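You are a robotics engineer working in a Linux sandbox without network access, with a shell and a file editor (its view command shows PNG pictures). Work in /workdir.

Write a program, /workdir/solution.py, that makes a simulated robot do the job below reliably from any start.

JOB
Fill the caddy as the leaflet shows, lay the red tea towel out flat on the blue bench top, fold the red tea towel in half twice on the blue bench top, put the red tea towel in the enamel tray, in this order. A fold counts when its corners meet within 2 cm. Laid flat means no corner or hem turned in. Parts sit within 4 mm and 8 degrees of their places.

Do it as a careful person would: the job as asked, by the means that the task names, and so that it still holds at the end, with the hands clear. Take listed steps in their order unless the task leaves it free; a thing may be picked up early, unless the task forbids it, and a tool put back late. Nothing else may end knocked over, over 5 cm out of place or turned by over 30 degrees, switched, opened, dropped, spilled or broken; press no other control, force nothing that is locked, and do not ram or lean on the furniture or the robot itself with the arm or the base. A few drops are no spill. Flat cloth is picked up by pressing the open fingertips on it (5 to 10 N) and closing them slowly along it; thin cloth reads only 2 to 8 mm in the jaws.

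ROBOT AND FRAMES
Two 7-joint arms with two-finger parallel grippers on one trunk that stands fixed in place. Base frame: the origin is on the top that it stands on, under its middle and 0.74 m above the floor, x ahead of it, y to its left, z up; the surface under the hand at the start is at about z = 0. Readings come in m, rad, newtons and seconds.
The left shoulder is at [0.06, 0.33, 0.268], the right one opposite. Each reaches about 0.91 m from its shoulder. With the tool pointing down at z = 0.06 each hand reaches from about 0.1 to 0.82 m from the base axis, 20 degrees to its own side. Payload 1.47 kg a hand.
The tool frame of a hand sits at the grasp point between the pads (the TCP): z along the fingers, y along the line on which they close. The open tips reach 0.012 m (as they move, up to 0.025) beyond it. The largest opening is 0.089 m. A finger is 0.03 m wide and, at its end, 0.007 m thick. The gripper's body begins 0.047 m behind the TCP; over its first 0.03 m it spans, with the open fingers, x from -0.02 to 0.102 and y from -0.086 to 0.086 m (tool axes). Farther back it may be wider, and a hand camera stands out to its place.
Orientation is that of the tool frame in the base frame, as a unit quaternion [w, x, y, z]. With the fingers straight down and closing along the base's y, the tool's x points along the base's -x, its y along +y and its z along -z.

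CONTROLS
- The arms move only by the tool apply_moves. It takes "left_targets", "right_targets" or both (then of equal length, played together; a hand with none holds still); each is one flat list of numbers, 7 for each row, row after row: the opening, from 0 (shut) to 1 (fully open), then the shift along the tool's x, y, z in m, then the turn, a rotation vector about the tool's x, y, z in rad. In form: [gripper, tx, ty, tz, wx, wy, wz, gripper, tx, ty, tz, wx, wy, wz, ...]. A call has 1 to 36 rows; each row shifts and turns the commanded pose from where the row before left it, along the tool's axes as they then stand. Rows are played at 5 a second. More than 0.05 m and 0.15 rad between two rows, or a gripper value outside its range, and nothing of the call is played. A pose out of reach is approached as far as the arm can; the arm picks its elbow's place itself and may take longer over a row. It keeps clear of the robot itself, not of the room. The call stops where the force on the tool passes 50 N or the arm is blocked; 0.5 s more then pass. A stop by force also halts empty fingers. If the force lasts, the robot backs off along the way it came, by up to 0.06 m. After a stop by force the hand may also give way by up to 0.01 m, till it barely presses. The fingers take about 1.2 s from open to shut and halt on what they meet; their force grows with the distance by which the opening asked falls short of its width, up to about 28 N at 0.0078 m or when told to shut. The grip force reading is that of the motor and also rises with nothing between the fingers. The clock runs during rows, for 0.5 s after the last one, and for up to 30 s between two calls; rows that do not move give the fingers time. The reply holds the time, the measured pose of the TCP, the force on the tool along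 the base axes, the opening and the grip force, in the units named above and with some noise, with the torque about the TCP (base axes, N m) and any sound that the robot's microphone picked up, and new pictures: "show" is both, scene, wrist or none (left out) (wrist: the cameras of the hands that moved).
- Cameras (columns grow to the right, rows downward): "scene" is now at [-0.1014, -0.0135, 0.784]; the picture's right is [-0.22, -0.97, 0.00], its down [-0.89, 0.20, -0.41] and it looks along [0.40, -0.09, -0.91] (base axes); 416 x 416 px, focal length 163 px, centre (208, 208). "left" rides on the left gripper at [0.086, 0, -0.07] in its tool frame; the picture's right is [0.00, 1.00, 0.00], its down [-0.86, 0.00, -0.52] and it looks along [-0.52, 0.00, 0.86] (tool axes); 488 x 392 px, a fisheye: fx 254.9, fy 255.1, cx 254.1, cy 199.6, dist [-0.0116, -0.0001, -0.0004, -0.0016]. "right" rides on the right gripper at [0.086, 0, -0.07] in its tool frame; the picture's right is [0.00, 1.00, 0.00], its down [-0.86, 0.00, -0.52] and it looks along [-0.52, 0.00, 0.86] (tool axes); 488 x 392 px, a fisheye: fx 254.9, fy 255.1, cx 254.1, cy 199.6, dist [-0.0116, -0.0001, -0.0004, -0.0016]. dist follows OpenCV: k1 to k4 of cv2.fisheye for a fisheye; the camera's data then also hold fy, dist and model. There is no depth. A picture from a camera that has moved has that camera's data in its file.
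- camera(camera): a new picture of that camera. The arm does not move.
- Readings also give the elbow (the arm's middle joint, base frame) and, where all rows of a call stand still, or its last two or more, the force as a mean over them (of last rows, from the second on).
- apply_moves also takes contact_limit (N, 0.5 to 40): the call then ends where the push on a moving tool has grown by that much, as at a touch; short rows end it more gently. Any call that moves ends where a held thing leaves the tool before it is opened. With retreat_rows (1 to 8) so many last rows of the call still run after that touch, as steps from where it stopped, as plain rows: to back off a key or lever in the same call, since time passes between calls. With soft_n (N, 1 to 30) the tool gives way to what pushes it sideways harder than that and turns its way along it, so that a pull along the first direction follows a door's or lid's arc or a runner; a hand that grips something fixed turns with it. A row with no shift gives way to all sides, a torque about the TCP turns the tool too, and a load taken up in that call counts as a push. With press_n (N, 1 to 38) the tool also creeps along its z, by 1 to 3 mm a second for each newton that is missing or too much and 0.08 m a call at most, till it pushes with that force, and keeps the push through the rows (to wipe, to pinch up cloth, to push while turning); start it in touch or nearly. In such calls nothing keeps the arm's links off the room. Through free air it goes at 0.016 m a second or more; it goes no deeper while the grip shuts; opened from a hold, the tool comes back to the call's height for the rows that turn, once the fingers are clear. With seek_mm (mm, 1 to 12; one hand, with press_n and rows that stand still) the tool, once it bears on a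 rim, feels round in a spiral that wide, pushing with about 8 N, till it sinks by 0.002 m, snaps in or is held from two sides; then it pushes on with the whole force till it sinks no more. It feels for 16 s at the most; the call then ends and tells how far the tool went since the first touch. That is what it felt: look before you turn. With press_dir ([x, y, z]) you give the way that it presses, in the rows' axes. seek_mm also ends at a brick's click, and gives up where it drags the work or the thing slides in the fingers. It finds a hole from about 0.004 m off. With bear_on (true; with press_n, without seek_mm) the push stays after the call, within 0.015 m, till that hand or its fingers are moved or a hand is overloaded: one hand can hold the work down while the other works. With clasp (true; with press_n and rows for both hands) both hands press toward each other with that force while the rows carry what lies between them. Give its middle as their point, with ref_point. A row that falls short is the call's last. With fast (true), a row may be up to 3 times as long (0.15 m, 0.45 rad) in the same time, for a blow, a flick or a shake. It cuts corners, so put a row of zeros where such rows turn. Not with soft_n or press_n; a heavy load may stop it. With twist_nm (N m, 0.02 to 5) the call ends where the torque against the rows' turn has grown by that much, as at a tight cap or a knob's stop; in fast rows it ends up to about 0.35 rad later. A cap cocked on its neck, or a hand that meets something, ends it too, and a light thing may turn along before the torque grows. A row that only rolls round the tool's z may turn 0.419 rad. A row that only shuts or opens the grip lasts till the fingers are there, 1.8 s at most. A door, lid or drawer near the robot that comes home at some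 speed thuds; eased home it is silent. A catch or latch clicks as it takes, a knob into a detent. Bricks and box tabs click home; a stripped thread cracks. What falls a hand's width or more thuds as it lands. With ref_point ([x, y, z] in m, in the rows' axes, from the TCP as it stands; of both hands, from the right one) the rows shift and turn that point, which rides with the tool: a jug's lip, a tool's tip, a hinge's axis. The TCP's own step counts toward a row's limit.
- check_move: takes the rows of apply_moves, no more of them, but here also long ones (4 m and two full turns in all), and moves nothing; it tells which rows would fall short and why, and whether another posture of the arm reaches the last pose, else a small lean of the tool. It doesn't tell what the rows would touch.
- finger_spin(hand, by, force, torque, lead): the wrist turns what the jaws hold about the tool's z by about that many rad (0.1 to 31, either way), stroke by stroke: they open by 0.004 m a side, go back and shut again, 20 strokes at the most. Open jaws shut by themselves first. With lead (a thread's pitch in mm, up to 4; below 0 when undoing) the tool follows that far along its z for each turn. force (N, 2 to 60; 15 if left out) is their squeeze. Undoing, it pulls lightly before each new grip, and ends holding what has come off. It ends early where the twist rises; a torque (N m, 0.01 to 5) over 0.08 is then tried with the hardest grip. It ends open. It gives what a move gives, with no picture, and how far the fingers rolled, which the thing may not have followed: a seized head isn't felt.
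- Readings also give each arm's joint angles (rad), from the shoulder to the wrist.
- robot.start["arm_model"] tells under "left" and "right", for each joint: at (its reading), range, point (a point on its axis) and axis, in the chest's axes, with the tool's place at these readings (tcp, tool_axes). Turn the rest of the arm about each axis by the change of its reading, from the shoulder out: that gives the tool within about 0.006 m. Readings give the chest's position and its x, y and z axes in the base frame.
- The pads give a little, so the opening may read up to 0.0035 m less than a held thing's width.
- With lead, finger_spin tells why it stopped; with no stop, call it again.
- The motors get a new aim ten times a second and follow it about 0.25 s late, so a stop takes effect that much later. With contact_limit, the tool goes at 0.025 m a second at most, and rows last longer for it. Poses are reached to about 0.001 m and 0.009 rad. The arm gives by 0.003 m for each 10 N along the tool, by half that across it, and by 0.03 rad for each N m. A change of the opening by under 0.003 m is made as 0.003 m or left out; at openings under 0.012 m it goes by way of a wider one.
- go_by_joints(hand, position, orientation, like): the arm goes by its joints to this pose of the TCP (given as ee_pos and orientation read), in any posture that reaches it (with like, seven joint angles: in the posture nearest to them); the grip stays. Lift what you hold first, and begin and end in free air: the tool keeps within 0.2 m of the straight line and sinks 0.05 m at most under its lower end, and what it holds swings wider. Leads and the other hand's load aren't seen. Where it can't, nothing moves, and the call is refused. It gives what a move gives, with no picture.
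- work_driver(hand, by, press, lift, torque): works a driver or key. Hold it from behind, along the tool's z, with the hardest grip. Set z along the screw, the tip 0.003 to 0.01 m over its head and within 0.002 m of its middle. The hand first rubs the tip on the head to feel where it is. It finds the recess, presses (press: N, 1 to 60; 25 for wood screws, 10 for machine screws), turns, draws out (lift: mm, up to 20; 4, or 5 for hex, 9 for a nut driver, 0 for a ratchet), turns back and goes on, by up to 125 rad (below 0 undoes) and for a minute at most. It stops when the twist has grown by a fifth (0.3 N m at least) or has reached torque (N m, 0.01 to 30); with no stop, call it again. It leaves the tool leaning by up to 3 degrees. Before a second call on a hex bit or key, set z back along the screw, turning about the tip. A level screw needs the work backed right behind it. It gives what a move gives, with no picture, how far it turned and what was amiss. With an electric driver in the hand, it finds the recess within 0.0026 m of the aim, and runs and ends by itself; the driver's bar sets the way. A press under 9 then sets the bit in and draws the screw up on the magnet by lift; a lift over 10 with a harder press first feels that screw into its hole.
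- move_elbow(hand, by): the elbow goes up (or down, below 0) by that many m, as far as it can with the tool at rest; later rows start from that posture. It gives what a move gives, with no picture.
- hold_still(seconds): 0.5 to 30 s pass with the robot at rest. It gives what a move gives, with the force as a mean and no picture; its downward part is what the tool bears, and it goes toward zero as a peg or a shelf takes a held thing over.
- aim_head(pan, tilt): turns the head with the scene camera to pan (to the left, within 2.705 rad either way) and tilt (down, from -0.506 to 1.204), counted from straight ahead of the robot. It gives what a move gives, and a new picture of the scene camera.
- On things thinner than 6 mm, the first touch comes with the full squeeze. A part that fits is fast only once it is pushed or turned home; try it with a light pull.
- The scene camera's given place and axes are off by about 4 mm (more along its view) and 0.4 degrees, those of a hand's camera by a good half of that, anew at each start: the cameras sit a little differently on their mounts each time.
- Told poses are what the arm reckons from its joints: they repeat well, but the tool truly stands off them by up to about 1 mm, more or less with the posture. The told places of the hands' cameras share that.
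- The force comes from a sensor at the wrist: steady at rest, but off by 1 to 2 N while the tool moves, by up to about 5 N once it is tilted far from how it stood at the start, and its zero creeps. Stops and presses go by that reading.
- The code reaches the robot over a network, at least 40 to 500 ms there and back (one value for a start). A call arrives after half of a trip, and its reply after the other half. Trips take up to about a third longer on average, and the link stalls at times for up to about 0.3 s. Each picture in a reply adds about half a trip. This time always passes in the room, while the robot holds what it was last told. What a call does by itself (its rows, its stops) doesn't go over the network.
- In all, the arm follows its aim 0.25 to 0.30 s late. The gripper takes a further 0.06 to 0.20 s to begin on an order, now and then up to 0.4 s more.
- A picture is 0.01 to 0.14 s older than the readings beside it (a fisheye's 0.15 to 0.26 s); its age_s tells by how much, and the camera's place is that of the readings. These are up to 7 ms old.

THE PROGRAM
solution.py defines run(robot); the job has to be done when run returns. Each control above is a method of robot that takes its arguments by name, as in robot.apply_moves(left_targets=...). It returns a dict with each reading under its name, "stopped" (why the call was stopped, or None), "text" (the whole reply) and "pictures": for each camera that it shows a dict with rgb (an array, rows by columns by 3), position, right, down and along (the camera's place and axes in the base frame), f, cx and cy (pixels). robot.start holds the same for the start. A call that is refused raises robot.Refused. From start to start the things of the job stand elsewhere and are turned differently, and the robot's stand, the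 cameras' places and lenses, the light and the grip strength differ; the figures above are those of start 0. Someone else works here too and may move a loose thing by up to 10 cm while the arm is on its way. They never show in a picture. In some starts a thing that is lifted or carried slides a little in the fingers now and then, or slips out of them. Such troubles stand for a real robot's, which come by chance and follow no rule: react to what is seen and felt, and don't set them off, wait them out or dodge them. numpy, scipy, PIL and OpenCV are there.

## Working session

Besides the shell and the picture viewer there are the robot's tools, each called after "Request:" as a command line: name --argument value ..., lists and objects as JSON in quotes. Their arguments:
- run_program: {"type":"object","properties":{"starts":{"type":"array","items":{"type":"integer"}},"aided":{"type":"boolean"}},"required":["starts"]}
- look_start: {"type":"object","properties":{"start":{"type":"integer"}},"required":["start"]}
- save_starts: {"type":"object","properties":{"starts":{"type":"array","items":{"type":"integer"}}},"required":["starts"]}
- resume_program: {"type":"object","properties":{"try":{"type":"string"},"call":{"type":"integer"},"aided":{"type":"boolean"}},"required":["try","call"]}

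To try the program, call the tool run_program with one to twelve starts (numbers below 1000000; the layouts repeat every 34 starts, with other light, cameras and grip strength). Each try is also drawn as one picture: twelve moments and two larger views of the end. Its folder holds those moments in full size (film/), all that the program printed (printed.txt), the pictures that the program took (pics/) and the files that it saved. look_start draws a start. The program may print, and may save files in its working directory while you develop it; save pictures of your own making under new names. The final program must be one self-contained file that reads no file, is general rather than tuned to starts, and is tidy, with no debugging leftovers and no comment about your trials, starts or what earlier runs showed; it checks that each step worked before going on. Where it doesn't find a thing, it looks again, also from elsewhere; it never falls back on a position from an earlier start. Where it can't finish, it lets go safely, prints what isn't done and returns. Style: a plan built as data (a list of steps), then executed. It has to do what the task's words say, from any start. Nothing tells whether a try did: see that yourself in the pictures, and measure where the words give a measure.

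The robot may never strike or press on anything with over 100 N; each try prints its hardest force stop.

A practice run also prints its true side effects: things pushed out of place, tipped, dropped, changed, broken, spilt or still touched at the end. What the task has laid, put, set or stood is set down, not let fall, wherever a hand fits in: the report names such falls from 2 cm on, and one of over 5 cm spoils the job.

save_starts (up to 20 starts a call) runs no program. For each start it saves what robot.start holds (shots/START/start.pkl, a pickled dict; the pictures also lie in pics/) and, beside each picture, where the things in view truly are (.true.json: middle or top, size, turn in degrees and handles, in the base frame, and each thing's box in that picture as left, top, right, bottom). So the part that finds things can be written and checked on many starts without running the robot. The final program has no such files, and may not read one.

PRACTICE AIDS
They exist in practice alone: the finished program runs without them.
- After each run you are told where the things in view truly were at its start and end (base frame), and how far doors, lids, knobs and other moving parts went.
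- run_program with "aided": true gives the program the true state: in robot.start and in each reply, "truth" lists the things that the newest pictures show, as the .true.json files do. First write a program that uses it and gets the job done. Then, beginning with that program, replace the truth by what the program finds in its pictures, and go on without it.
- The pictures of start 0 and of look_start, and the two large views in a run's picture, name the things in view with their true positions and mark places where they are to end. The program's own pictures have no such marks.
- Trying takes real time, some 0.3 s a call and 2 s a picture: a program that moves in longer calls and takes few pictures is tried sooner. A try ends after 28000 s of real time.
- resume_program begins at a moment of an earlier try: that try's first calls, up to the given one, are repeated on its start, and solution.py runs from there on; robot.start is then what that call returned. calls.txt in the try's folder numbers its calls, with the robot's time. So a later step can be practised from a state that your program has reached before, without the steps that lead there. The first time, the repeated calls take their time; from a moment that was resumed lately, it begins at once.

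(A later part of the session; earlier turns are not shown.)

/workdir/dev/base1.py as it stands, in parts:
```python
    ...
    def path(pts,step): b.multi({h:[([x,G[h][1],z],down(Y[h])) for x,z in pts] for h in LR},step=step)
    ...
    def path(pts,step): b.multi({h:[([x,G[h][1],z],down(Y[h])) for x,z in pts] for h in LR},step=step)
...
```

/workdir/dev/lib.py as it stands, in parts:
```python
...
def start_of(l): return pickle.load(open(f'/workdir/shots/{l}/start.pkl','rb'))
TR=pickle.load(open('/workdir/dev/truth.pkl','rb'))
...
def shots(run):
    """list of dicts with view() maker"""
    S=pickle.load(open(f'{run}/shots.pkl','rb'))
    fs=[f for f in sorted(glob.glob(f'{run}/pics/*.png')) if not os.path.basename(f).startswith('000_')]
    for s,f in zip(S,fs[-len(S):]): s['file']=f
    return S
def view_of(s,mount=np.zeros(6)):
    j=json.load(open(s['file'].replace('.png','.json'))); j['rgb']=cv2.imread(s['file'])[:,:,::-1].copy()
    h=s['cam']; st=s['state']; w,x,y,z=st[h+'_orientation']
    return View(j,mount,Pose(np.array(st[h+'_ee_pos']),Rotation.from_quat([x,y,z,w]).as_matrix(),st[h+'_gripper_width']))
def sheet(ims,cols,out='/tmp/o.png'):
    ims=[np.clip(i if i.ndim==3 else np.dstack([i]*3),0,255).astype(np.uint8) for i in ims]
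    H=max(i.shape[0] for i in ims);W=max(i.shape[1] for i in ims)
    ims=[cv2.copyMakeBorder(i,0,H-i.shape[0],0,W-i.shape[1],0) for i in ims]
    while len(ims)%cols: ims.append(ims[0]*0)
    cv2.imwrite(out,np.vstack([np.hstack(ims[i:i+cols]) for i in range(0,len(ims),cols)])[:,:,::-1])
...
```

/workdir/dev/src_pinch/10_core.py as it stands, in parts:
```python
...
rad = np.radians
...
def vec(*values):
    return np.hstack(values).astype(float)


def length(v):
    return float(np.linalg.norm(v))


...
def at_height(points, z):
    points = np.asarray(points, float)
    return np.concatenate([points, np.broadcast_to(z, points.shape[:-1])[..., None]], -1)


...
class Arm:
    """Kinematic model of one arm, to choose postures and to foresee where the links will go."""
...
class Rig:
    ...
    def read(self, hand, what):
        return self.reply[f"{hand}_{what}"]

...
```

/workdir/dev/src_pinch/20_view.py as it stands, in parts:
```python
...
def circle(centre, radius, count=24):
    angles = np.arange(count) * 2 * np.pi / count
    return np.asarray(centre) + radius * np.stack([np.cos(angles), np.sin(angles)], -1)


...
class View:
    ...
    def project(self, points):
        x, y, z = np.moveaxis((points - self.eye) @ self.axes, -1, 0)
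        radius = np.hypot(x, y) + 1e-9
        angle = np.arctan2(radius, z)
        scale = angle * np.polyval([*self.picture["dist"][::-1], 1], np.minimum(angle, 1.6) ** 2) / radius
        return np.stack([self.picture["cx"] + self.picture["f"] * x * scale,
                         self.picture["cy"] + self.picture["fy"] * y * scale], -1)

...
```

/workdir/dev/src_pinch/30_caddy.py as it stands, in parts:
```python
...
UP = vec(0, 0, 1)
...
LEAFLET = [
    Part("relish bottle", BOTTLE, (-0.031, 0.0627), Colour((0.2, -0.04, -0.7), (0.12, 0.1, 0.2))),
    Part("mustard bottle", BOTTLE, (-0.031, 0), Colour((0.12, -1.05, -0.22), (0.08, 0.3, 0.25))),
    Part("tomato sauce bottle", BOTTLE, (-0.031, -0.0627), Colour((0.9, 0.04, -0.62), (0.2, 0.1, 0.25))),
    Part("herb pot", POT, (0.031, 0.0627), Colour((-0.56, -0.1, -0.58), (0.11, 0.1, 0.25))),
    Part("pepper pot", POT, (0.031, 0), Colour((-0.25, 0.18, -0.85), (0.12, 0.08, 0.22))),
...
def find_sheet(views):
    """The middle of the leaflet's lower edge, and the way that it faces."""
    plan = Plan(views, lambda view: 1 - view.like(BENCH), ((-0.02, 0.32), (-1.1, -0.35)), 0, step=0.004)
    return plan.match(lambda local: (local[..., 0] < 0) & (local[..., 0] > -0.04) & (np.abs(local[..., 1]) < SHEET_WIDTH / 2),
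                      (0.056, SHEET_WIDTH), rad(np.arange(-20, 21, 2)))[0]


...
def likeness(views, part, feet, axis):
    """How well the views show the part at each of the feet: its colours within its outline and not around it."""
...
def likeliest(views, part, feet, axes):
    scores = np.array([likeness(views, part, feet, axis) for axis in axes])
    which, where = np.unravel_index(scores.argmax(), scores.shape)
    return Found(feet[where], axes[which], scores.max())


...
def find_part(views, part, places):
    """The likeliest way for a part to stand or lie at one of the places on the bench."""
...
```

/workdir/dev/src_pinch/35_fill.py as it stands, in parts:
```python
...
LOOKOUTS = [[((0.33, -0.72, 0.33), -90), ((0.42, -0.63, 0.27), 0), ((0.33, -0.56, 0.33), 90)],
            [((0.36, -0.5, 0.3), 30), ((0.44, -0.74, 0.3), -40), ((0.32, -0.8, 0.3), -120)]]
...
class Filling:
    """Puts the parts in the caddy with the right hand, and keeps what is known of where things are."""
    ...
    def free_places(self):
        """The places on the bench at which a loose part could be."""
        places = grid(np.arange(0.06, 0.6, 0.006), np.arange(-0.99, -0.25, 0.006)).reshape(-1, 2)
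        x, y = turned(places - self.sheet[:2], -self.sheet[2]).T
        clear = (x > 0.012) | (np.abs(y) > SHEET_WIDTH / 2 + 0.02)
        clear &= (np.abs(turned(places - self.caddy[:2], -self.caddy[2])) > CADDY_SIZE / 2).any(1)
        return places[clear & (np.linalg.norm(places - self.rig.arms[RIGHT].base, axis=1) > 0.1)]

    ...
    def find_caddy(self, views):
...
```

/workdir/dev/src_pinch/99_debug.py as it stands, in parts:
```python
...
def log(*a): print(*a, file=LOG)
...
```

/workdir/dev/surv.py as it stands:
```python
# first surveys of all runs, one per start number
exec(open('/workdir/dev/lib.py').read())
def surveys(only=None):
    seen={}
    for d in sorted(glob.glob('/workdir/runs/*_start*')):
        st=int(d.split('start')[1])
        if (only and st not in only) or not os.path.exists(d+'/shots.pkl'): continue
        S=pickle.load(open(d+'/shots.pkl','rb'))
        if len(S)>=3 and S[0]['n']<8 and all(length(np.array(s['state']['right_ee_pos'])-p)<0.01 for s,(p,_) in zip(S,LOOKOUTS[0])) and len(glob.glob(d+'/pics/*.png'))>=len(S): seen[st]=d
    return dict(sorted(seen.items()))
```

View /tmp/o.png

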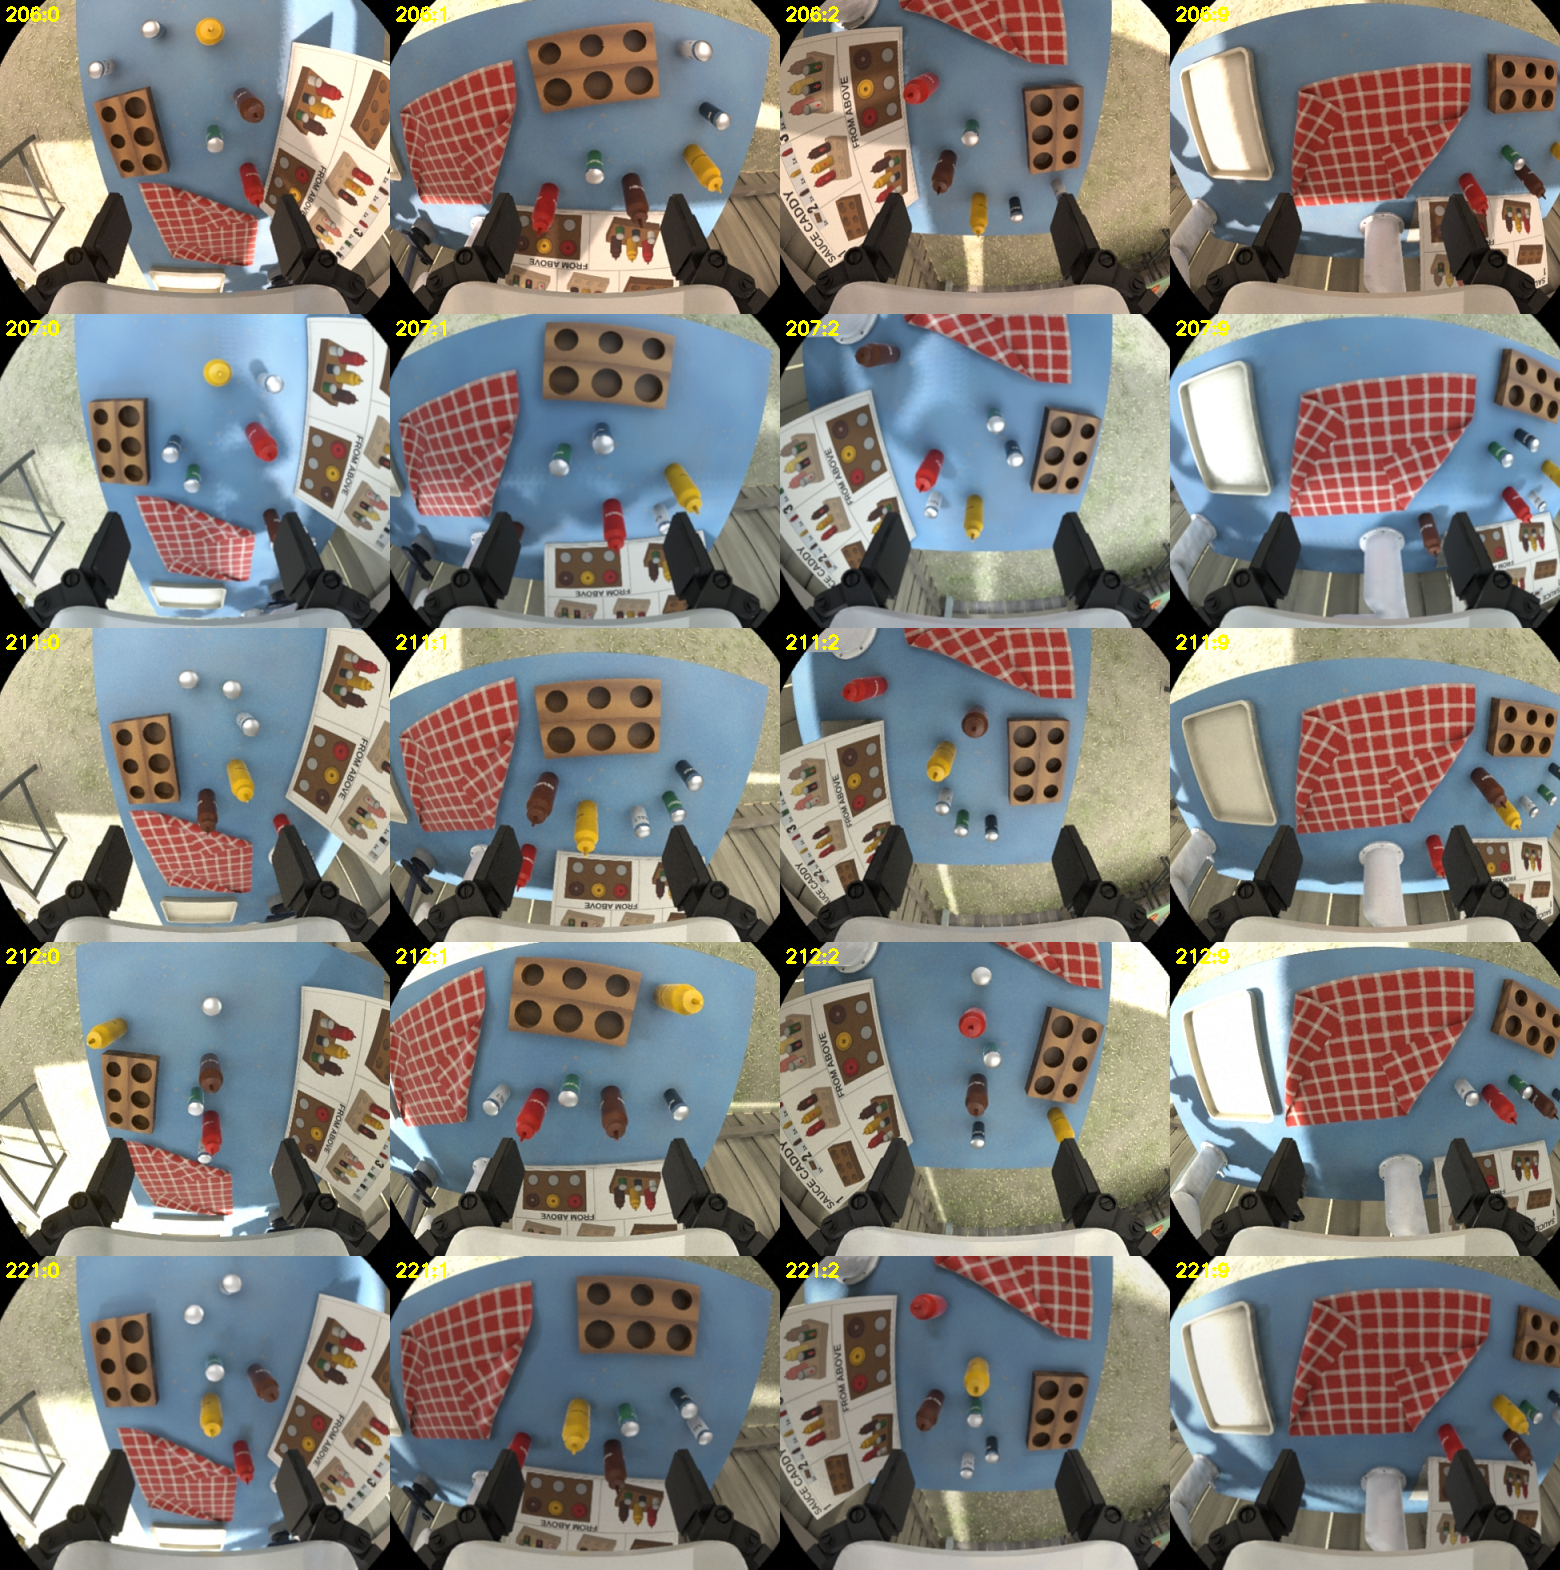

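```bash
cd /workdir; nproc; cat > dev/evs.py <<'E'
# offline evaluation of first surveys
exec(open('/workdir/dev/surv.py').read())
from multiprocessing import Pool
class R:
    def __init__(s,st):
        s.arms={h:Arm(start_of(0),h) for h in HANDS}; s.mount={h:np.zeros(6) for h in HANDS}
def one(a):
    st,d=a; S=shots(d); T=S[2]['truth']; out=[]
    f=Filling(R(st)); f.views=[view_of(s) for s in S[:3]]
    try: f.find_caddy(f.views)
    except Failed as e: return st,'CADDY '+str(e),[]
    f.sheet=find_sheet(f.views)
    finds=f.find_parts() if hasattr(f,'find_parts') else {p:find_part(f.views,p,f.free_places()) for p in LEAFLET}
    for p,found in finds.items():
        t=T.get(p.name) or TR[st%34].get(p.name) if isinstance(TR[st%34],dict) else T.get(p.name)
        e=length(found.foot[:2]-np.array(t['centre'][:2]))*1000
        out.append((p.name,found.score,e,found.axis[2]))
    return st,'',out
if __name__=='__main__':
    only=[int(a) for a in sys.argv[1:]]
    res=Pool(os.cpu_count()).map(one,list(surveys(only).items()))
    for st,msg,out in res:
        bad=[f'{n.split()[0]} {s:.2f} e{e:.0f}{"" if up else " LYING"}' for n,s,e,up in out if s<0.55 or e>3 or not up]
        if msg or bad or only: print(st,msg,bad)
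    print(len(res),'surveys')
    for i,p in enumerate(LEAFLET):
        s=np.array([o[i][1] for _,_,o in res if o]); print(p.name,np.percentile(s,[0,5,25,50]).round(2))
E
time python3 dev/evs.py
```

```text
2
2  ['mustard 0.73 e3']
3  ['relish 0.80 e4']
4  ['tomato 0.62 e3']
7  ['tomato 0.88 e3', 'herb 0.81 e5', 'pepper 0.85 e3']
10  ['salt 0.88 e3']
13  ['relish 0.74 e3', 'herb 0.60 e4', 'salt 0.73 e3']
17  ['pepper 0.82 e3', 'salt 0.88 e3']
21  ['mustard 0.81 e4', 'tomato 0.71 e3', 'salt 0.83 e3']
22  ['relish 0.80 e5', 'mustard 0.85 e3', 'herb 0.77 e3']
29  ['mustard 0.79 e3', 'herb 0.79 e3']
31  ['herb 0.79 e3']
32  ['pepper 0.54 e49 LYING']
33  ['mustard 0.77 e4']
42  ['herb 0.74 e3']
43  ['mustard 0.78 e3']
51  ['salt 0.81 e5']
57  ['mustard 0.85 e4']
60  ['herb 0.81 e3']
67  ['tomato 0.83 e3']
69  ['relish 0.49 e191 LYING']
207  ['relish 0.80 e4', 'mustard 0.86 e3']
241  ['mustard 0.91 e3']
66 surveys
relish bottle [0.49 0.67 0.73 0.76]
mustard bottle [0.71 0.74 0.79 0.82]
tomato sauce bottle [0.62 0.71 0.77 0.8 ]
herb pot [0.56 0.6  0.73 0.79]
pepper pot [0.54 0.63 0.71 0.76]
salt pot [0.6  0.66 0.76 0.81]
real	2m26.850s
user	4m13.881s
sys	0m18.685s
```

```bash
cd /workdir; cat > /tmp/a.py <<'E'
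exec(open('/workdir/dev/evs.py').read().split("if __name__")[0])
sv=surveys([69,32]); ims=[]
for st,d in sv.items():
    S=shots(d); T=S[2]['truth']; print(st,d,len(S))
    for n in (3,6):
        f=Filling(R(st)); f.views=[view_of(s) for s in S[:n]]; f.find_caddy(f.views); f.sheet=find_sheet(f.views)
        p=LEAFLET[0 if st==69 else 4]; c=np.array(T[p.name]['centre'])
        pl=f.free_places(); sc=likeness(f.views,p,at_height(pl,0),UP)
        k=sc.argmax(); near=np.linalg.norm(pl-c[:2],axis=1)<0.008
        print(n,'best standing',pl[k],sc[k],'true',c,sc[near].max(),'else',sc[np.linalg.norm(pl-c[:2],axis=1)>0.03].max())
    for v in f.views:
        px=v.project(c).astype(int); im=v.rgb.copy(); cv2.circle(im,tuple(map(int,px)),40,(255,255,0),1); ims.append(cv2.resize(im,None,fx=.8,fy=.8))
sheet(ims,3)
E
python3 /tmp/a.py
```

```text
32 /workdir/runs/078_start32 49
3 best standing [ 0.204 -0.444] 0.46736706362569935 true [ 0.201 -0.439  0.035] 0.46736706362569935 else 0.24999522482214276
6 best standing [ 0.204 -0.444] 0.4757120693286101 true [ 0.201 -0.439  0.035] 0.4757120693286101 else 0.23061298722356385
69 /workdir/runs/079_start69 48
3 best standing [ 0.306 -0.774] 0.41801253239941255 true [ 0.303 -0.774  0.065] 0.41801253239941255 else 0.3256737798473598
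6 best standing [ 0.3   -0.774] 0.40270013316886377 true [ 0.303 -0.774  0.065] 0.40270013316886377 else 0.2331791368430257
```

View /tmp/o.png

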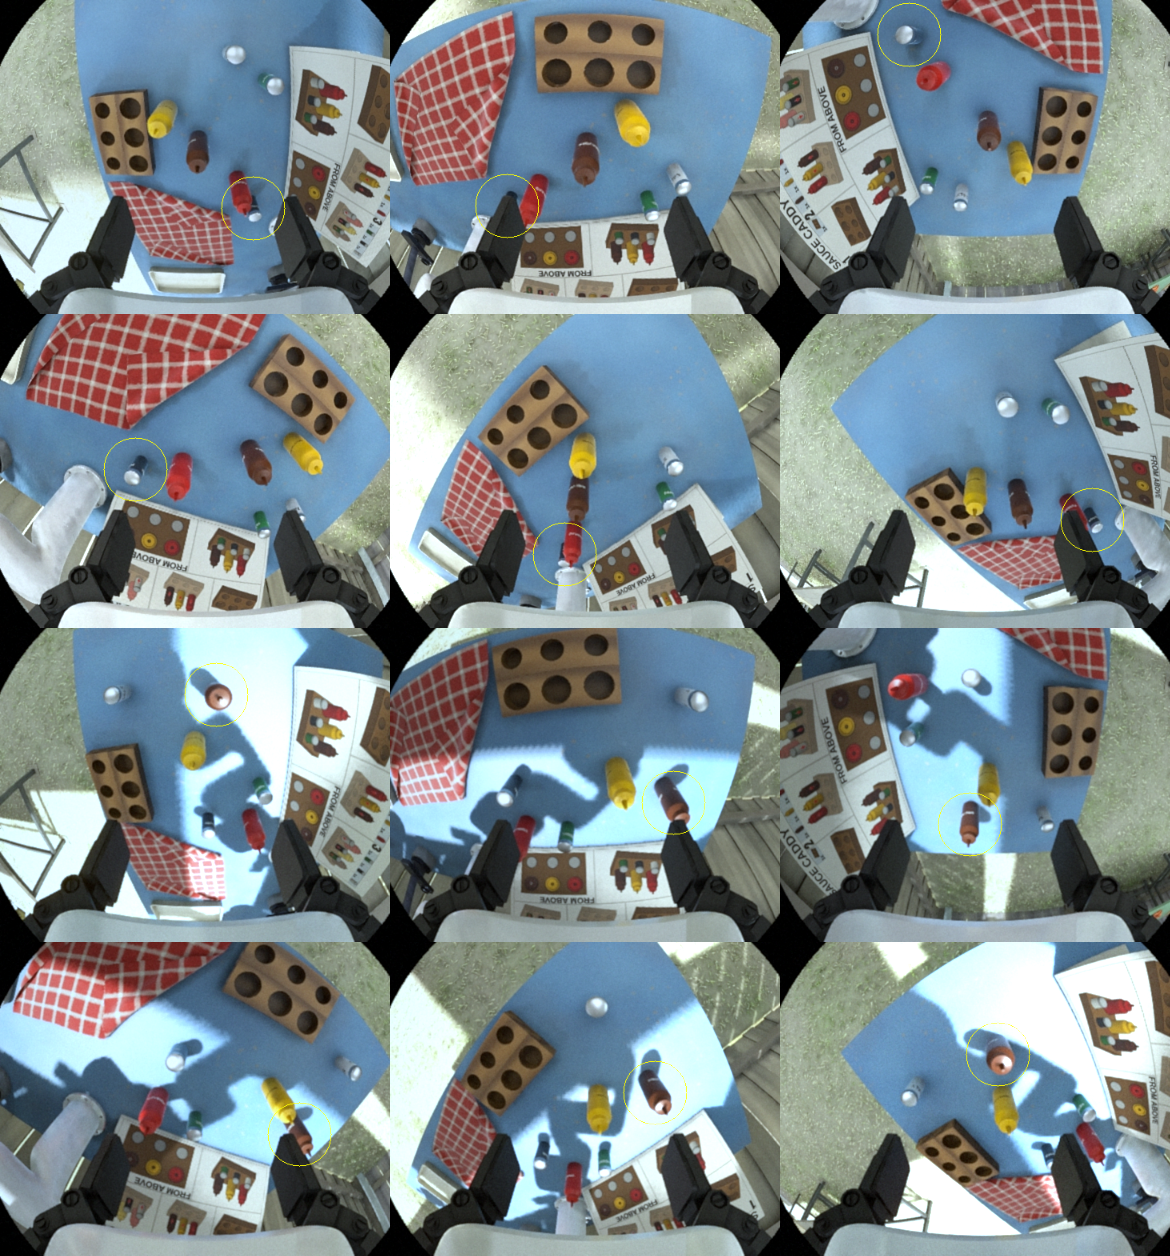

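```bash
cd /workdir; cat > /tmp/a.py <<'E'
exec(open('/workdir/dev/evs.py').read().split("if __name__")[0])
n=0
for d in sorted(glob.glob('runs/0[3-8]*_start*')):
    if not os.path.exists(d+'/shots.pkl'): continue
    try: S=shots(d)
    except Exception: continue
    done=set()
    for i in range(len(S)-2):
        if not all(length(np.array(s['state']['right_ee_pos'])-p)<0.01 for s,(p,_) in zip(S[i:i+3],LOOKOUTS[0])): continue
        T=S[i+2]['truth']
        for p in LEAFLET:
            t=T.get(p.name)
            if t and (t.get('tilt') or 0)>60 and p.name not in done and 'file' in S[i]:
                done.add(p.name)
                m=S[i].get('mount'); m=np.zeros(6) if m is None else m
                f=Filling(R(0)); f.views=[view_of(s,m) for s in S[i:i+3]]
                k=T['sauce caddy']; f.caddy=vec(k['centre'][:2], rad((k['yaw'] % 180) - 90)); f.sheet=find_sheet(f.views)
                pl=f.free_places(); st=likeliest(f.views,p,at_height(pl,0),[UP]); fo=find_part(f.views,p,pl)
                print(d,i,p.name,'standing %.2f lying %.2f'%(st.score,fo.score),fo.axis[2],'err %.0f'%(1000*length(fo.foot+fo.axis*p.kind.height/2-t['centre']))); n+=1
    if n>14: break
E
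time python3 /tmp/a.py
```

```text
runs/061_start12 4 relish bottle standing 0.47 lying 0.77 0.0 err 3
runs/061_start13 4 relish bottle standing 0.31 lying 0.81 0.0 err 3
runs/061_start15 4 relish bottle standing 0.37 lying 0.85 0.0 err 2
runs/061_start16 4 relish bottle standing 0.31 lying 0.75 0.0 err 1
runs/061_start21 4 relish bottle standing 0.32 lying 0.87 0.0 err 3
runs/061_start22 4 relish bottle standing 0.40 lying 0.76 0.0 err 2
runs/062_start12 4 relish bottle standing 0.50 lying 0.78 0.0 err 2
runs/062_start13 4 relish bottle standing 0.31 lying 0.82 0.0 err 7
runs/062_start15 4 relish bottle standing 0.34 lying 0.81 0.0 err 1
runs/062_start15 24 tomato sauce bottle standing 0.40 lying 0.89 0.0 err 1
runs/062_start21 4 relish bottle standing 0.31 lying 0.87 0.0 err 4
runs/062_start21 45 tomato sauce bottle standing 0.39 lying 0.81 0.0 err 2
runs/062_start21 62 herb pot standing 0.24 lying 0.60 0.0 err 1
runs/062_start21 79 pepper pot standing 0.29 lying 0.56 0.0 err 2
runs/062_start21 102 salt pot standing 0.56 lying 0.68 0.0 err 11
real	0m56.010s
user	0m49.627s
sys	0m11.129s
```

```bash
cd /workdir; python3 dev/sum.py 088; cat dev/f6.py; python3 dev/f6.py 088; cat dev/crop.py
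```

```text
35 | flat 1.0/0.004 n1 | short [-0 1] | f1 [5 -3 2] [7 1 2] | out -05,-03 | f2 10 | end 12 top 0.031 rim ['-0.0129'] g 0.004
36 | flat 1.0/0.005 n2 | short [1 3] | f1 [11 2 1] [8 3 2] | out -07,00,02 | f2 13 | end 10 top 0.038 rim ['-0.0081'] g 0.004
40 | flat 1.0/0.008 n2 | short [-3 1] | f1 [5 -1 2] [1 3 2] | out -02,01 | f2 9 | end 7 top 0.033 rim ['-0.0140'] g 0.004
41 | flat 1.0/0.007 n2 | short [-2 1] | f1 [9 -6 2] [14 0 2] | out -06,-00,05 | f2 16 | end 16 top 0.036 rim ['-0.0090'] g 0.0041 | TROUBLE stopped in row 5 (right hand): the held thing left the tool; t | TROUBLE stopped in row 5 (right hand): the held thing left the tool; t | TROUBLE stopped in row 9 (right hand): the held thing left the tool; t
45 | flat 1.0/0.012 n1 | short [1 -3] | f1 [3 -8 2] [5 2 2] | out 01,02 | f2 8 | end 8 top 0.033 rim ['-0.0129'] g 0.0043
49 | flat 1.0/0.004 n2 | short [1 -3] | f1 [5 -7 2] [9 2 2] | out -02,05 | f2 13 | end 19 top 0.036 rim ['-0.0010'] g 0.01 | RETRY a pose is out of the left arm's reach
57 | flat 1.0/0.017 n1 | short [0 -3] | f1 [-8 -11 1] [5 -4 1] | out -05,02 | f2 19 | end 17 top 0.034 rim ['-0.0104'] g 0.0056
59 | flat 1.0/0.003 n2 | short [-2 0] | f1 [9 0 2] [5 5 2] | out -03,01 | f2 10 | end 14 top 0.039 rim ['-0.0175'] g 0.0045
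60 | flat 0.99/0.008 n2 | short [-2 2] | f1 [5 0 4] [-1 4 2] | out -02,01 | f2 10 | end 9 top 0.032 rim ['-0.0150'] g 0.0042
64 | flat 1.0/0.005 n1 | short [-1 -0] | f1 [-1 -4 3] [5 2 2] | out -05,04 | f2 16 | end 20 top 0.031 rim ['-0.0140'] g 0.0038 | TROUBLE stopped in row 5 (right hand): the held thing left the tool; t
65 | flat 1.0/0.004 n1 | short [1 -1] | f1 [2 -7 2] [7 4 2] | out -07,00,00 | f2 13 | end 10 top 0.031 rim ['-0.0154'] g 0.004
67 | flat 1.0/0.005 n2 | short [1 2] | f1 [7 -1 2] [18 -2 0] | out | RETRY the arms have no room for a move | FAILED Traceback (most recent call last):
# fold 1 by scooping: where the errors come from
import sys,re,glob,ast,numpy as np
for d in sorted(sum([glob.glob('/workdir/runs/%s_start*'%r) for r in sys.argv[1:]],[])):
    L=open(d+'/log.txt').read(); i=L.find('scooped')
    if i<0 or 'landed' not in L: continue
    T=lambda s:[np.array(ast.literal_eval(m)) for m in re.findall(r'TOWEL .*? (\[\[.*?\]\])',s)]
    pre=T(L[:i-40])[-1]; j=L.find('landed'); mid=T(L[i-40:j-40]); aft=T(L[j-40:]); sc,ov,la=mid[0],mid[-1],aft[0]; en=aft[1] if len(aft)>1 else la
    B=[(1000*np.array(a.split(),float),1000*np.array(b.split(),float)) for a,b in re.findall(r'BELOW \[(.*?)\] \[(.*?)\]',L[i:j])]
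    o=d.split('/')[-1].replace('_start',':')
    for h,t,n,b in (('l',0,1,B[0]),('r',3,2,B[1])):
        P=lambda s:1000*np.array(re.findall(r'apply %s \[(.*?)\]'%h,s)[-1].split(','),float)
        ps,pl=P(L[:i]),P(L[:j])
        o+=' | %s droop %3d in %3d hz %2d low %3d %3d %3d %3d  seen %3d below %3d un %3d  e %3d %3d'%(h,pre[t,2],pre[n,0]+313-ps[0],sc[t,2],sc[n,0]-pre[n,0],ov[n,0]-sc[n,0],la[n,0]-ov[n,0],en[n,0]-la[n,0],b[0][0]-pre[n,0],b[1][0]-ov[n,0],pl[0]-en[t,0],*(en[t]-en[n])[:2])
    print(o)
088:35 | l droop  -5 in  15 hz 31 low   1   0   5  -1  seen   0 below   3 un  24  e   5  -3 | r droop   1 in  10 hz 30 low   3   0  -3  -1  seen   1 below   0 un  22  e   7   1
088:36 | l droop  -5 in  13 hz 31 low   2  -1   0   0  seen   1 below   3 un  22  e  11   2 | r droop   1 in  13 hz 28 low   0   3  -3   0  seen  -1 below   0 un  19  e   8   3
088:40 | l droop  -6 in  13 hz 33 low   3   0   1   0  seen   2 below   2 un  27  e   5  -1 | r droop   0 in  11 hz 30 low   5  -1  -1   0  seen   0 below  -1 un  25  e   1   3
088:41 | l droop  -5 in  11 hz 30 low   5   0   2   0  seen   4 below   3 un  23  e   9  -6 | r droop   1 in   7 hz 27 low   7   0  -6   0  seen   4 below   2 un  20  e  14   0
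088:45 | l droop  -2 in  11 hz 31 low   4   3   4   0  seen   3 below   0 un  24  e   3  -8 | r droop  -2 in  14 hz 32 low   3  -5  -2  -3  seen  -3 below  -2 un  23  e   5   2
088:49 | l droop  -7 in  15 hz 31 low   0   2  -1   0  seen   1 below   7 un  34  e   5  -7 | r droop   0 in   7 hz 30 low   7  -2  -4   0  seen   5 below   2 un  23  e   9   2
088:57 | l droop  -5 in  14 hz 34 low   3   4  -2   1  seen   1 below   5 un  45  e  -8 -11 | r droop -11 in  18 hz 34 low   0  -3  -1 -11  seen  -7 below  -2 un  30  e   5  -4
088:59 | l droop  -4 in  11 hz 26 low   4   0  -1   0  seen   4 below  -3 un  20  e   9   0 | r droop   0 in   9 hz 30 low   4   0   0   0  seen   2 below   2 un  22  e   5   5
088:60 | l droop  -7 in  13 hz 33 low   2   0   0   0  seen   2 below  -2 un  23  e   5   0 | r droop   0 in  15 hz 34 low   2  -1   0  -1  seen  -4 below  -3 un  24  e  -1   4
088:64 | l droop  -6 in  11 hz 31 low   5   0   7  -8  seen   4 below   6 un  39  e  -1  -4 | r droop   0 in   8 hz 30 low   7   0   0  -1  seen   4 below   3 un  24  e   5   2
088:65 | l droop  -4 in  11 hz 29 low   4   1   6   0  seen   3 below   2 un  25  e   2  -7 | r droop  -1 in  11 hz 32 low   3  -2  -4   0  seen   0 below   0 un  22  e   7   4
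088:67 | l droop  -4 in  15 hz 32 low   1   0   1   0  seen   0 below   1 un  24  e   7  -1 | r droop   1 in   8 hz 26 low   0   0  -3   0  seen   3 below   1 un  10  e  18  -2
# crop.py run:i,j+... cols x0,y0,x1,y1 scale : raw pictures by shot number
exec(open('/workdir/dev/lib.py').read())
x0,y0,x1,y1=eval(sys.argv[3]); k=float(sys.argv[4]); ims=[]
for spec in sys.argv[1].split('+'):
    run,idx=spec.split(':'); S=shots('runs/'+run)
    for i in eval(idx+','): ims.append(cv2.resize(cv2.imread(S[i]['file'])[y0:y1,x0:x1,::-1],None,fx=k,fy=k,interpolation=cv2.INTER_CUBIC))
sheet(ims,int(sys.argv[2]))
```

```bash
cd /workdir; cat > /tmp/a.py <<'E'
exec(open('/workdir/dev/lib.py').read())
ims=[]
for st in (35,59,49,57,64,67):
    S=shots(f'runs/088_start{st}')
    i=[k for k,s in enumerate(S) if s['cam']=='left'][0]
    for k in (i,i+1,i+2):
        im=cv2.imread(S[k]['file'])[60:392,90:420,::-1].copy(); cv2.putText(im,f'{st}:{S[k]["cam"]}',(5,20),0,.6,(255,255,0),2); ims.append(im)
ims=[ims[3*j+k] for k in range(3) for j in range(6)]
sheet(ims,6)
E
python3 /tmp/a.py
```

```text
(no output)
```

View /tmp/o.png

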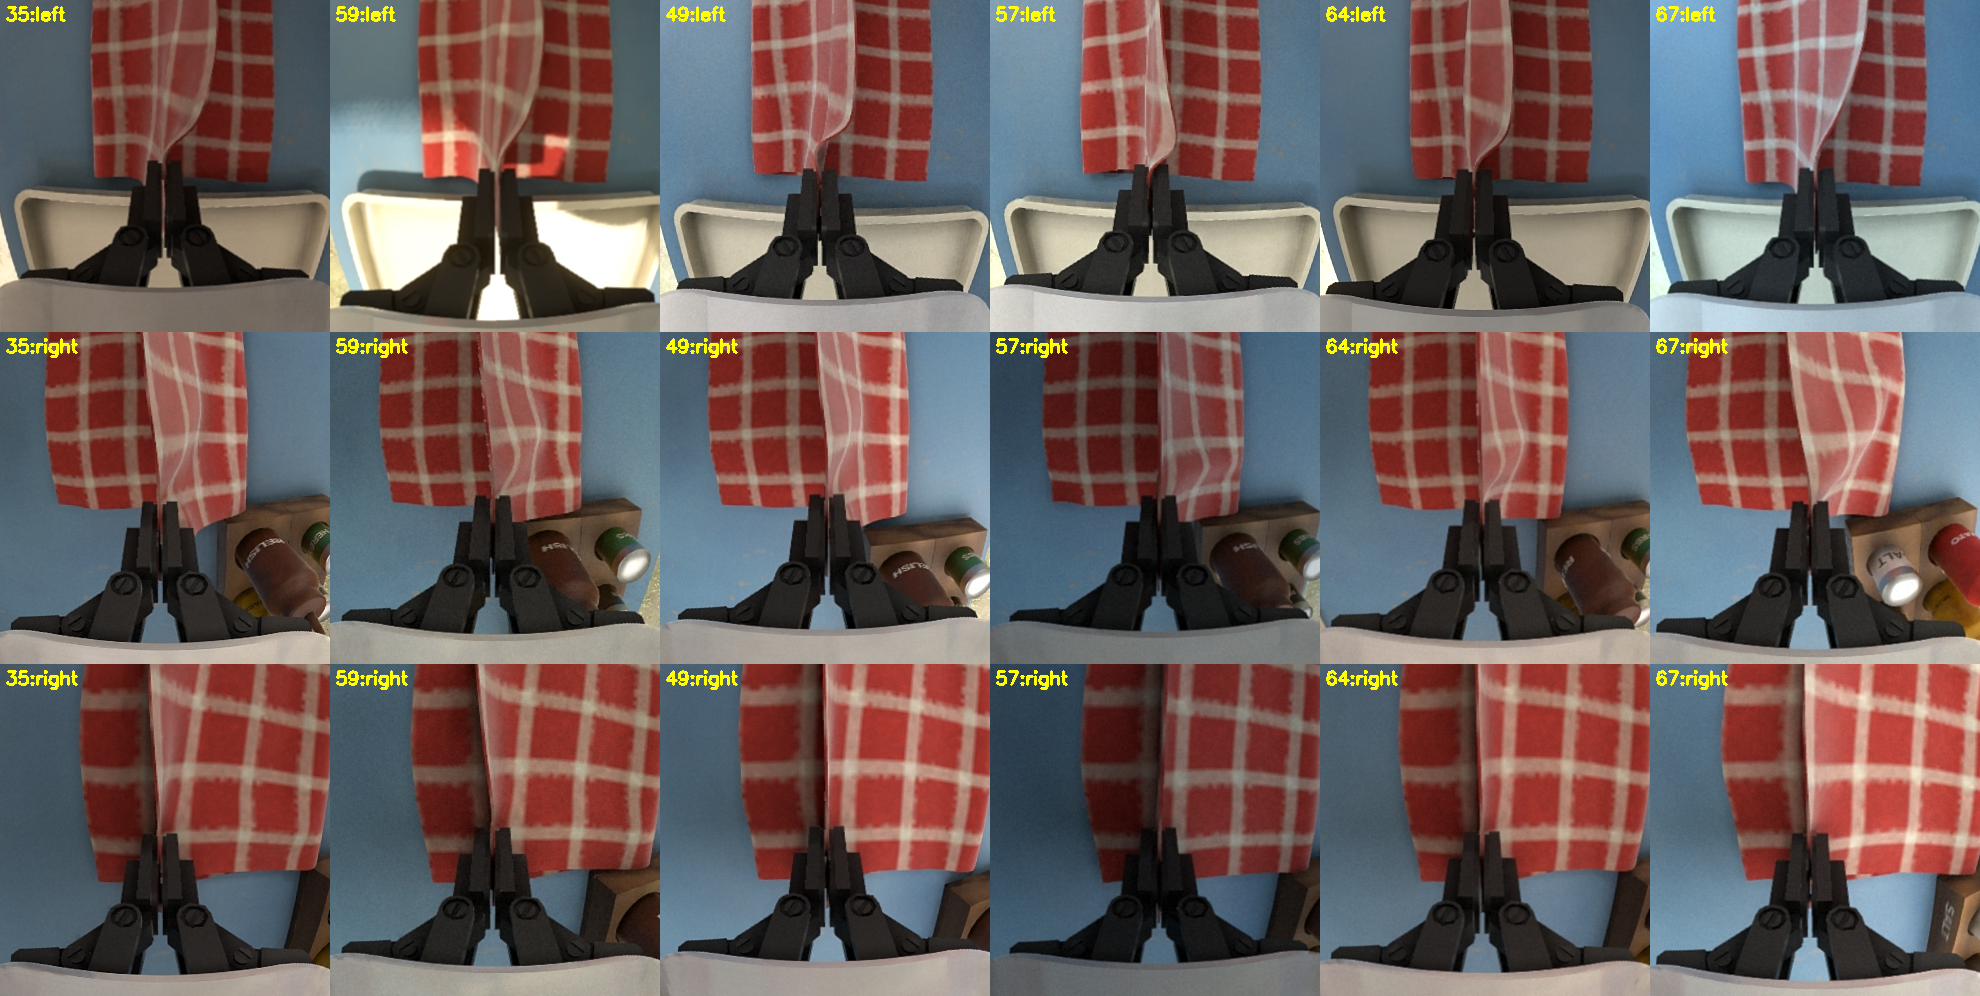

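```bash
cd /workdir; cat > /tmp/a.py <<'E'
import sys,re,glob,ast,numpy as np
for d in sorted(glob.glob('/workdir/runs/088_start*')):
    L=open(d+'/log.txt').read(); i=L.find('scooped'); j=L.find('landed')
    T=lambda s:[np.array(ast.literal_eval(m)) for m in re.findall(r'TOWEL .*? (\[\[.*?\]\])',s)]
    pre=T(L[:i-40])[-1]; mid=T(L[i-40:j-40]); aft=T(L[j-40:]); sc,ov,la=mid[0],mid[-1],aft[0]; en=aft[1] if len(aft)>1 else la
    k=L.find('BELOW',i); o=d[-2:]
    for h,t,n in (('l',0,1),('r',3,2)):
        P=lambda s:1000*np.array(re.findall(r'apply %s \[(.*?)\]'%h,s)[-1].split(','),float)
        ps,po,pl=P(L[:i]),P(L[:k]),P(L[:j])
        f=lambda v:'%3d %3d %3d'%tuple(v)
        o+=' | %s sc %s ov %s la %s en %s'%(h,f(sc[t]-ps),f(ov[t]-po),f(la[t]-pl),f(en[t]-pl*[1,1,0]))
    print(o, 'span %d %d'%(P(L[:j])[1]-1000*float(re.findall(r'apply l \[(.*?)\]',L[:j])[-1].split(',')[1]), pre[3,1]-pre[0,1]))
E
python3 /tmp/a.py
```

```text
35 | l sc  -1  17  -4 ov   0  18  -3 la   0  18  -2 en -24  22   3 | r sc  -1 -17  -1 ov   0 -16  -7 la   1 -16  -7 en -22 -13   3 span -416 -455
36 | l sc  -1  19  -3 ov   1  19  -2 la   0  20  -2 en -22  24   2 | r sc  -1 -17  -2 ov   0 -15  -8 la   2 -14  -8 en -19 -12   3 span -414 -454
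40 | l sc   0  15  -2 ov   0  15  -1 la   0  15  -1 en -27  19   3 | r sc   0 -15   0 ov   0 -15  -4 la   1 -15  -4 en -25 -11   3 span -420 -455
41 | l sc  -1  12  -5 ov   0  13  -4 la   1  12  -4 en -23  16   3 | r sc  -1 -19  -4 ov   0 -17 -10 la   2 -17 -10 en -20 -14   3 span -418 -453
45 | l sc  -1  11  -4 ov   1  12  -4 la   1  12  -4 en -24  16   3 | r sc   0 -19   1 ov   0 -19  -3 la   1 -19  -3 en -23 -15   3 span -415 -454
49 | l sc  -1  11  -4 ov   0  11  -4 la   1  11  -4 en -34  11   3 | r sc   0 -20  -1 ov   0 -19  -8 la   2 -20  -8 en -23 -15   3 span -418 -456
57 | l sc   0   7  -1 ov   0   7   0 la   0   6   0 en -45   8   2 | r sc   2 -24   3 ov   0 -23  -3 la   1 -24  -3 en -30 -18   2 span -419 -454
59 | l sc  -3  18  -9 ov   1  19  -9 la   2  18  -9 en -20  20   3 | r sc   0 -16   0 ov   0 -15  -5 la   1 -14  -6 en -22 -12   3 span -418 -454
60 | l sc  -1  14  -3 ov   0  15  -3 la   0  15  -2 en -23  21   5 | r sc   1 -13   3 ov   0 -13  -1 la   0 -13  -2 en -24 -11   3 span -418 -455
64 | l sc  -1  19  -4 ov   0  19  -3 la   0  19  -3 en -39  16   4 | r sc   0 -18   0 ov   0 -17  -5 la   0 -17  -5 en -24 -14   3 span -417 -457
65 | l sc  -1  11  -6 ov   0  11  -4 la   1  11  -5 en -25  16   3 | r sc   0 -17   1 ov   0 -16  -4 la   1 -16  -5 en -22 -13   3 span -416 -454
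67 | l sc   0  16  -3 ov   0  16  -3 la   0  17  -3 en -24  20   3 | r sc  -2 -18  -5 ov   0 -16 -12 la   3 -16 -12 en -10 -14   2 span -419 -457
```

```bash
cd /workdir; cat > /tmp/a.py <<'E'
import sys,re,glob,ast,numpy as np
for d in sorted(glob.glob('/workdir/runs/088_start*')):
    L=open(d+'/log.txt').read(); i=L.find('scooped'); j=L.find('landed')
    T=lambda s:[np.array(ast.literal_eval(m)) for m in re.findall(r'TOWEL .*? (\[\[.*?\]\])',s)]
    pre=T(L[:i-40])[-1]; mid=T(L[i-40:j-40]); aft=T(L[j-40:]); sc,ov,la=mid[0],mid[-1],aft[0]; en=aft[1] if len(aft)>1 else la
    seen=np.array(ast.literal_eval(re.findall(r'SEEN .*? (\[\[.*?\]\])',L[:i])[-1]))
    k=L.find('BELOW',i); o=d[-2:]
    B=[(1000*np.array(a.split(),float),1000*np.array(b.split(),float)) for a,b in re.findall(r'BELOW \[(.*?)\] \[(.*?)\]',L[i:j])]
    for h,t,n,b in (('l',0,1,B[0]),('r',3,2,B[1])):
        P=lambda s:1000*np.array(re.findall(r'apply %s \[(.*?)\]'%h,s)[-1].split(','),float)
        ps,po,pl=P(L[:i]),P(L[:k]),P(L[:j])
        o+=' | %s far-seen-err %3d tcp-seen %3d moved %3d  near-seen-err %3d below-err %3d nearmoved %3d %3d land-below %3d  e %3d'%(h,seen[t,1]-pre[t,1],ps[1]-seen[t,1],sc[t,1]-pre[t,1],seen[n,1]-pre[n,1],b[1][1]-ov[n,1],ov[n,1]-pre[n,1],en[n,1]-ov[n,1],pl[1]-b[1][1],en[t,1]-en[n,1])
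    print(o, re.findall('ASIDE (\S+)',L[L.rfind('SHORT',0,i):j]))
E
python3 /tmp/a.py
```

```text
35 | l far-seen-err  -7 tcp-seen -16 moved  -6  near-seen-err  -4 below-err  -5 nearmoved  -1   0 land-below -20  e  -3 | r far-seen-err  -1 tcp-seen  23 moved   5  near-seen-err   2 below-err  -1 nearmoved  -1  -1 land-below  14  e   1 ['0.003']
36 | l far-seen-err   0 tcp-seen -23 moved  -4  near-seen-err  -2 below-err  -1 nearmoved   1   0 land-below -21  e   2 | r far-seen-err   0 tcp-seen  22 moved   5  near-seen-err   4 below-err   3 nearmoved   2   1 land-below  13  e   3 ['-0.006']
40 | l far-seen-err  -5 tcp-seen -16 moved  -6  near-seen-err  -1 below-err   0 nearmoved  -1   0 land-below -20  e  -1 | r far-seen-err  -2 tcp-seen  22 moved   5  near-seen-err   0 below-err   0 nearmoved  -1   0 land-below  14  e   3 []
41 | l far-seen-err  -2 tcp-seen -15 moved  -5  near-seen-err  -2 below-err  -3 nearmoved  -2   0 land-below -19  e  -6 | r far-seen-err   1 tcp-seen  22 moved   4  near-seen-err   2 below-err   2 nearmoved  -2   1 land-below  13  e   0 []
45 | l far-seen-err  -1 tcp-seen -16 moved  -6  near-seen-err  -1 below-err  -3 nearmoved  -1   1 land-below -20  e  -8 | r far-seen-err   3 tcp-seen  21 moved   5  near-seen-err  -5 below-err   1 nearmoved  -1  -2 land-below  14  e   2 []
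49 | l far-seen-err  -2 tcp-seen -17 moved  -8  near-seen-err  -3 below-err  -2 nearmoved  -4  -4 land-below -20  e  -7 | r far-seen-err   3 tcp-seen  21 moved   4  near-seen-err   1 below-err   3 nearmoved  -3   0 land-below  14  e   2 []
57 | l far-seen-err   0 tcp-seen -16 moved  -9  near-seen-err   0 below-err  -2 nearmoved  -1  -2 land-below -19  e -11 | r far-seen-err   6 tcp-seen  22 moved   4  near-seen-err  -4 below-err  -2 nearmoved   0  -2 land-below  14  e  -4 []
59 | l far-seen-err  -3 tcp-seen -17 moved  -2  near-seen-err   0 below-err  -1 nearmoved   0  -1 land-below -20  e   0 | r far-seen-err  -1 tcp-seen  21 moved   4  near-seen-err   3 below-err   4 nearmoved  -2   1 land-below  14  e   5 []
60 | l far-seen-err  -3 tcp-seen -17 moved  -6  near-seen-err   0 below-err  -1 nearmoved  -1   0 land-below -20  e   0 | r far-seen-err  -1 tcp-seen  21 moved   7  near-seen-err  -2 below-err   1 nearmoved  -1  -1 land-below  13  e   4 []
64 | l far-seen-err  -8 tcp-seen -16 moved  -5  near-seen-err  -1 below-err  -2 nearmoved   0  -2 land-below -20  e  -4 | r far-seen-err   2 tcp-seen  22 moved   6  near-seen-err   3 below-err   2 nearmoved  -2   0 land-below  14  e   2 []
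65 | l far-seen-err   0 tcp-seen -16 moved  -5  near-seen-err   0 below-err  -1 nearmoved  -2   2 land-below -20  e  -7 | r far-seen-err   1 tcp-seen  22 moved   6  near-seen-err   1 below-err   3 nearmoved   0   0 land-below  14  e   4 []
67 | l far-seen-err  -5 tcp-seen -17 moved  -6  near-seen-err  -2 below-err  -2 nearmoved   1  -1 land-below -20  e  -1 | r far-seen-err   1 tcp-seen  21 moved   4  near-seen-err   2 below-err  -1 nearmoved   0   0 land-below  13  e  -2 []/tmp/a.py:13: SyntaxWarning: invalid escape sequence '\S'
  print(o, re.findall('ASIDE (\S+)',L[L.rfind('SHORT',0,i):j]))
```

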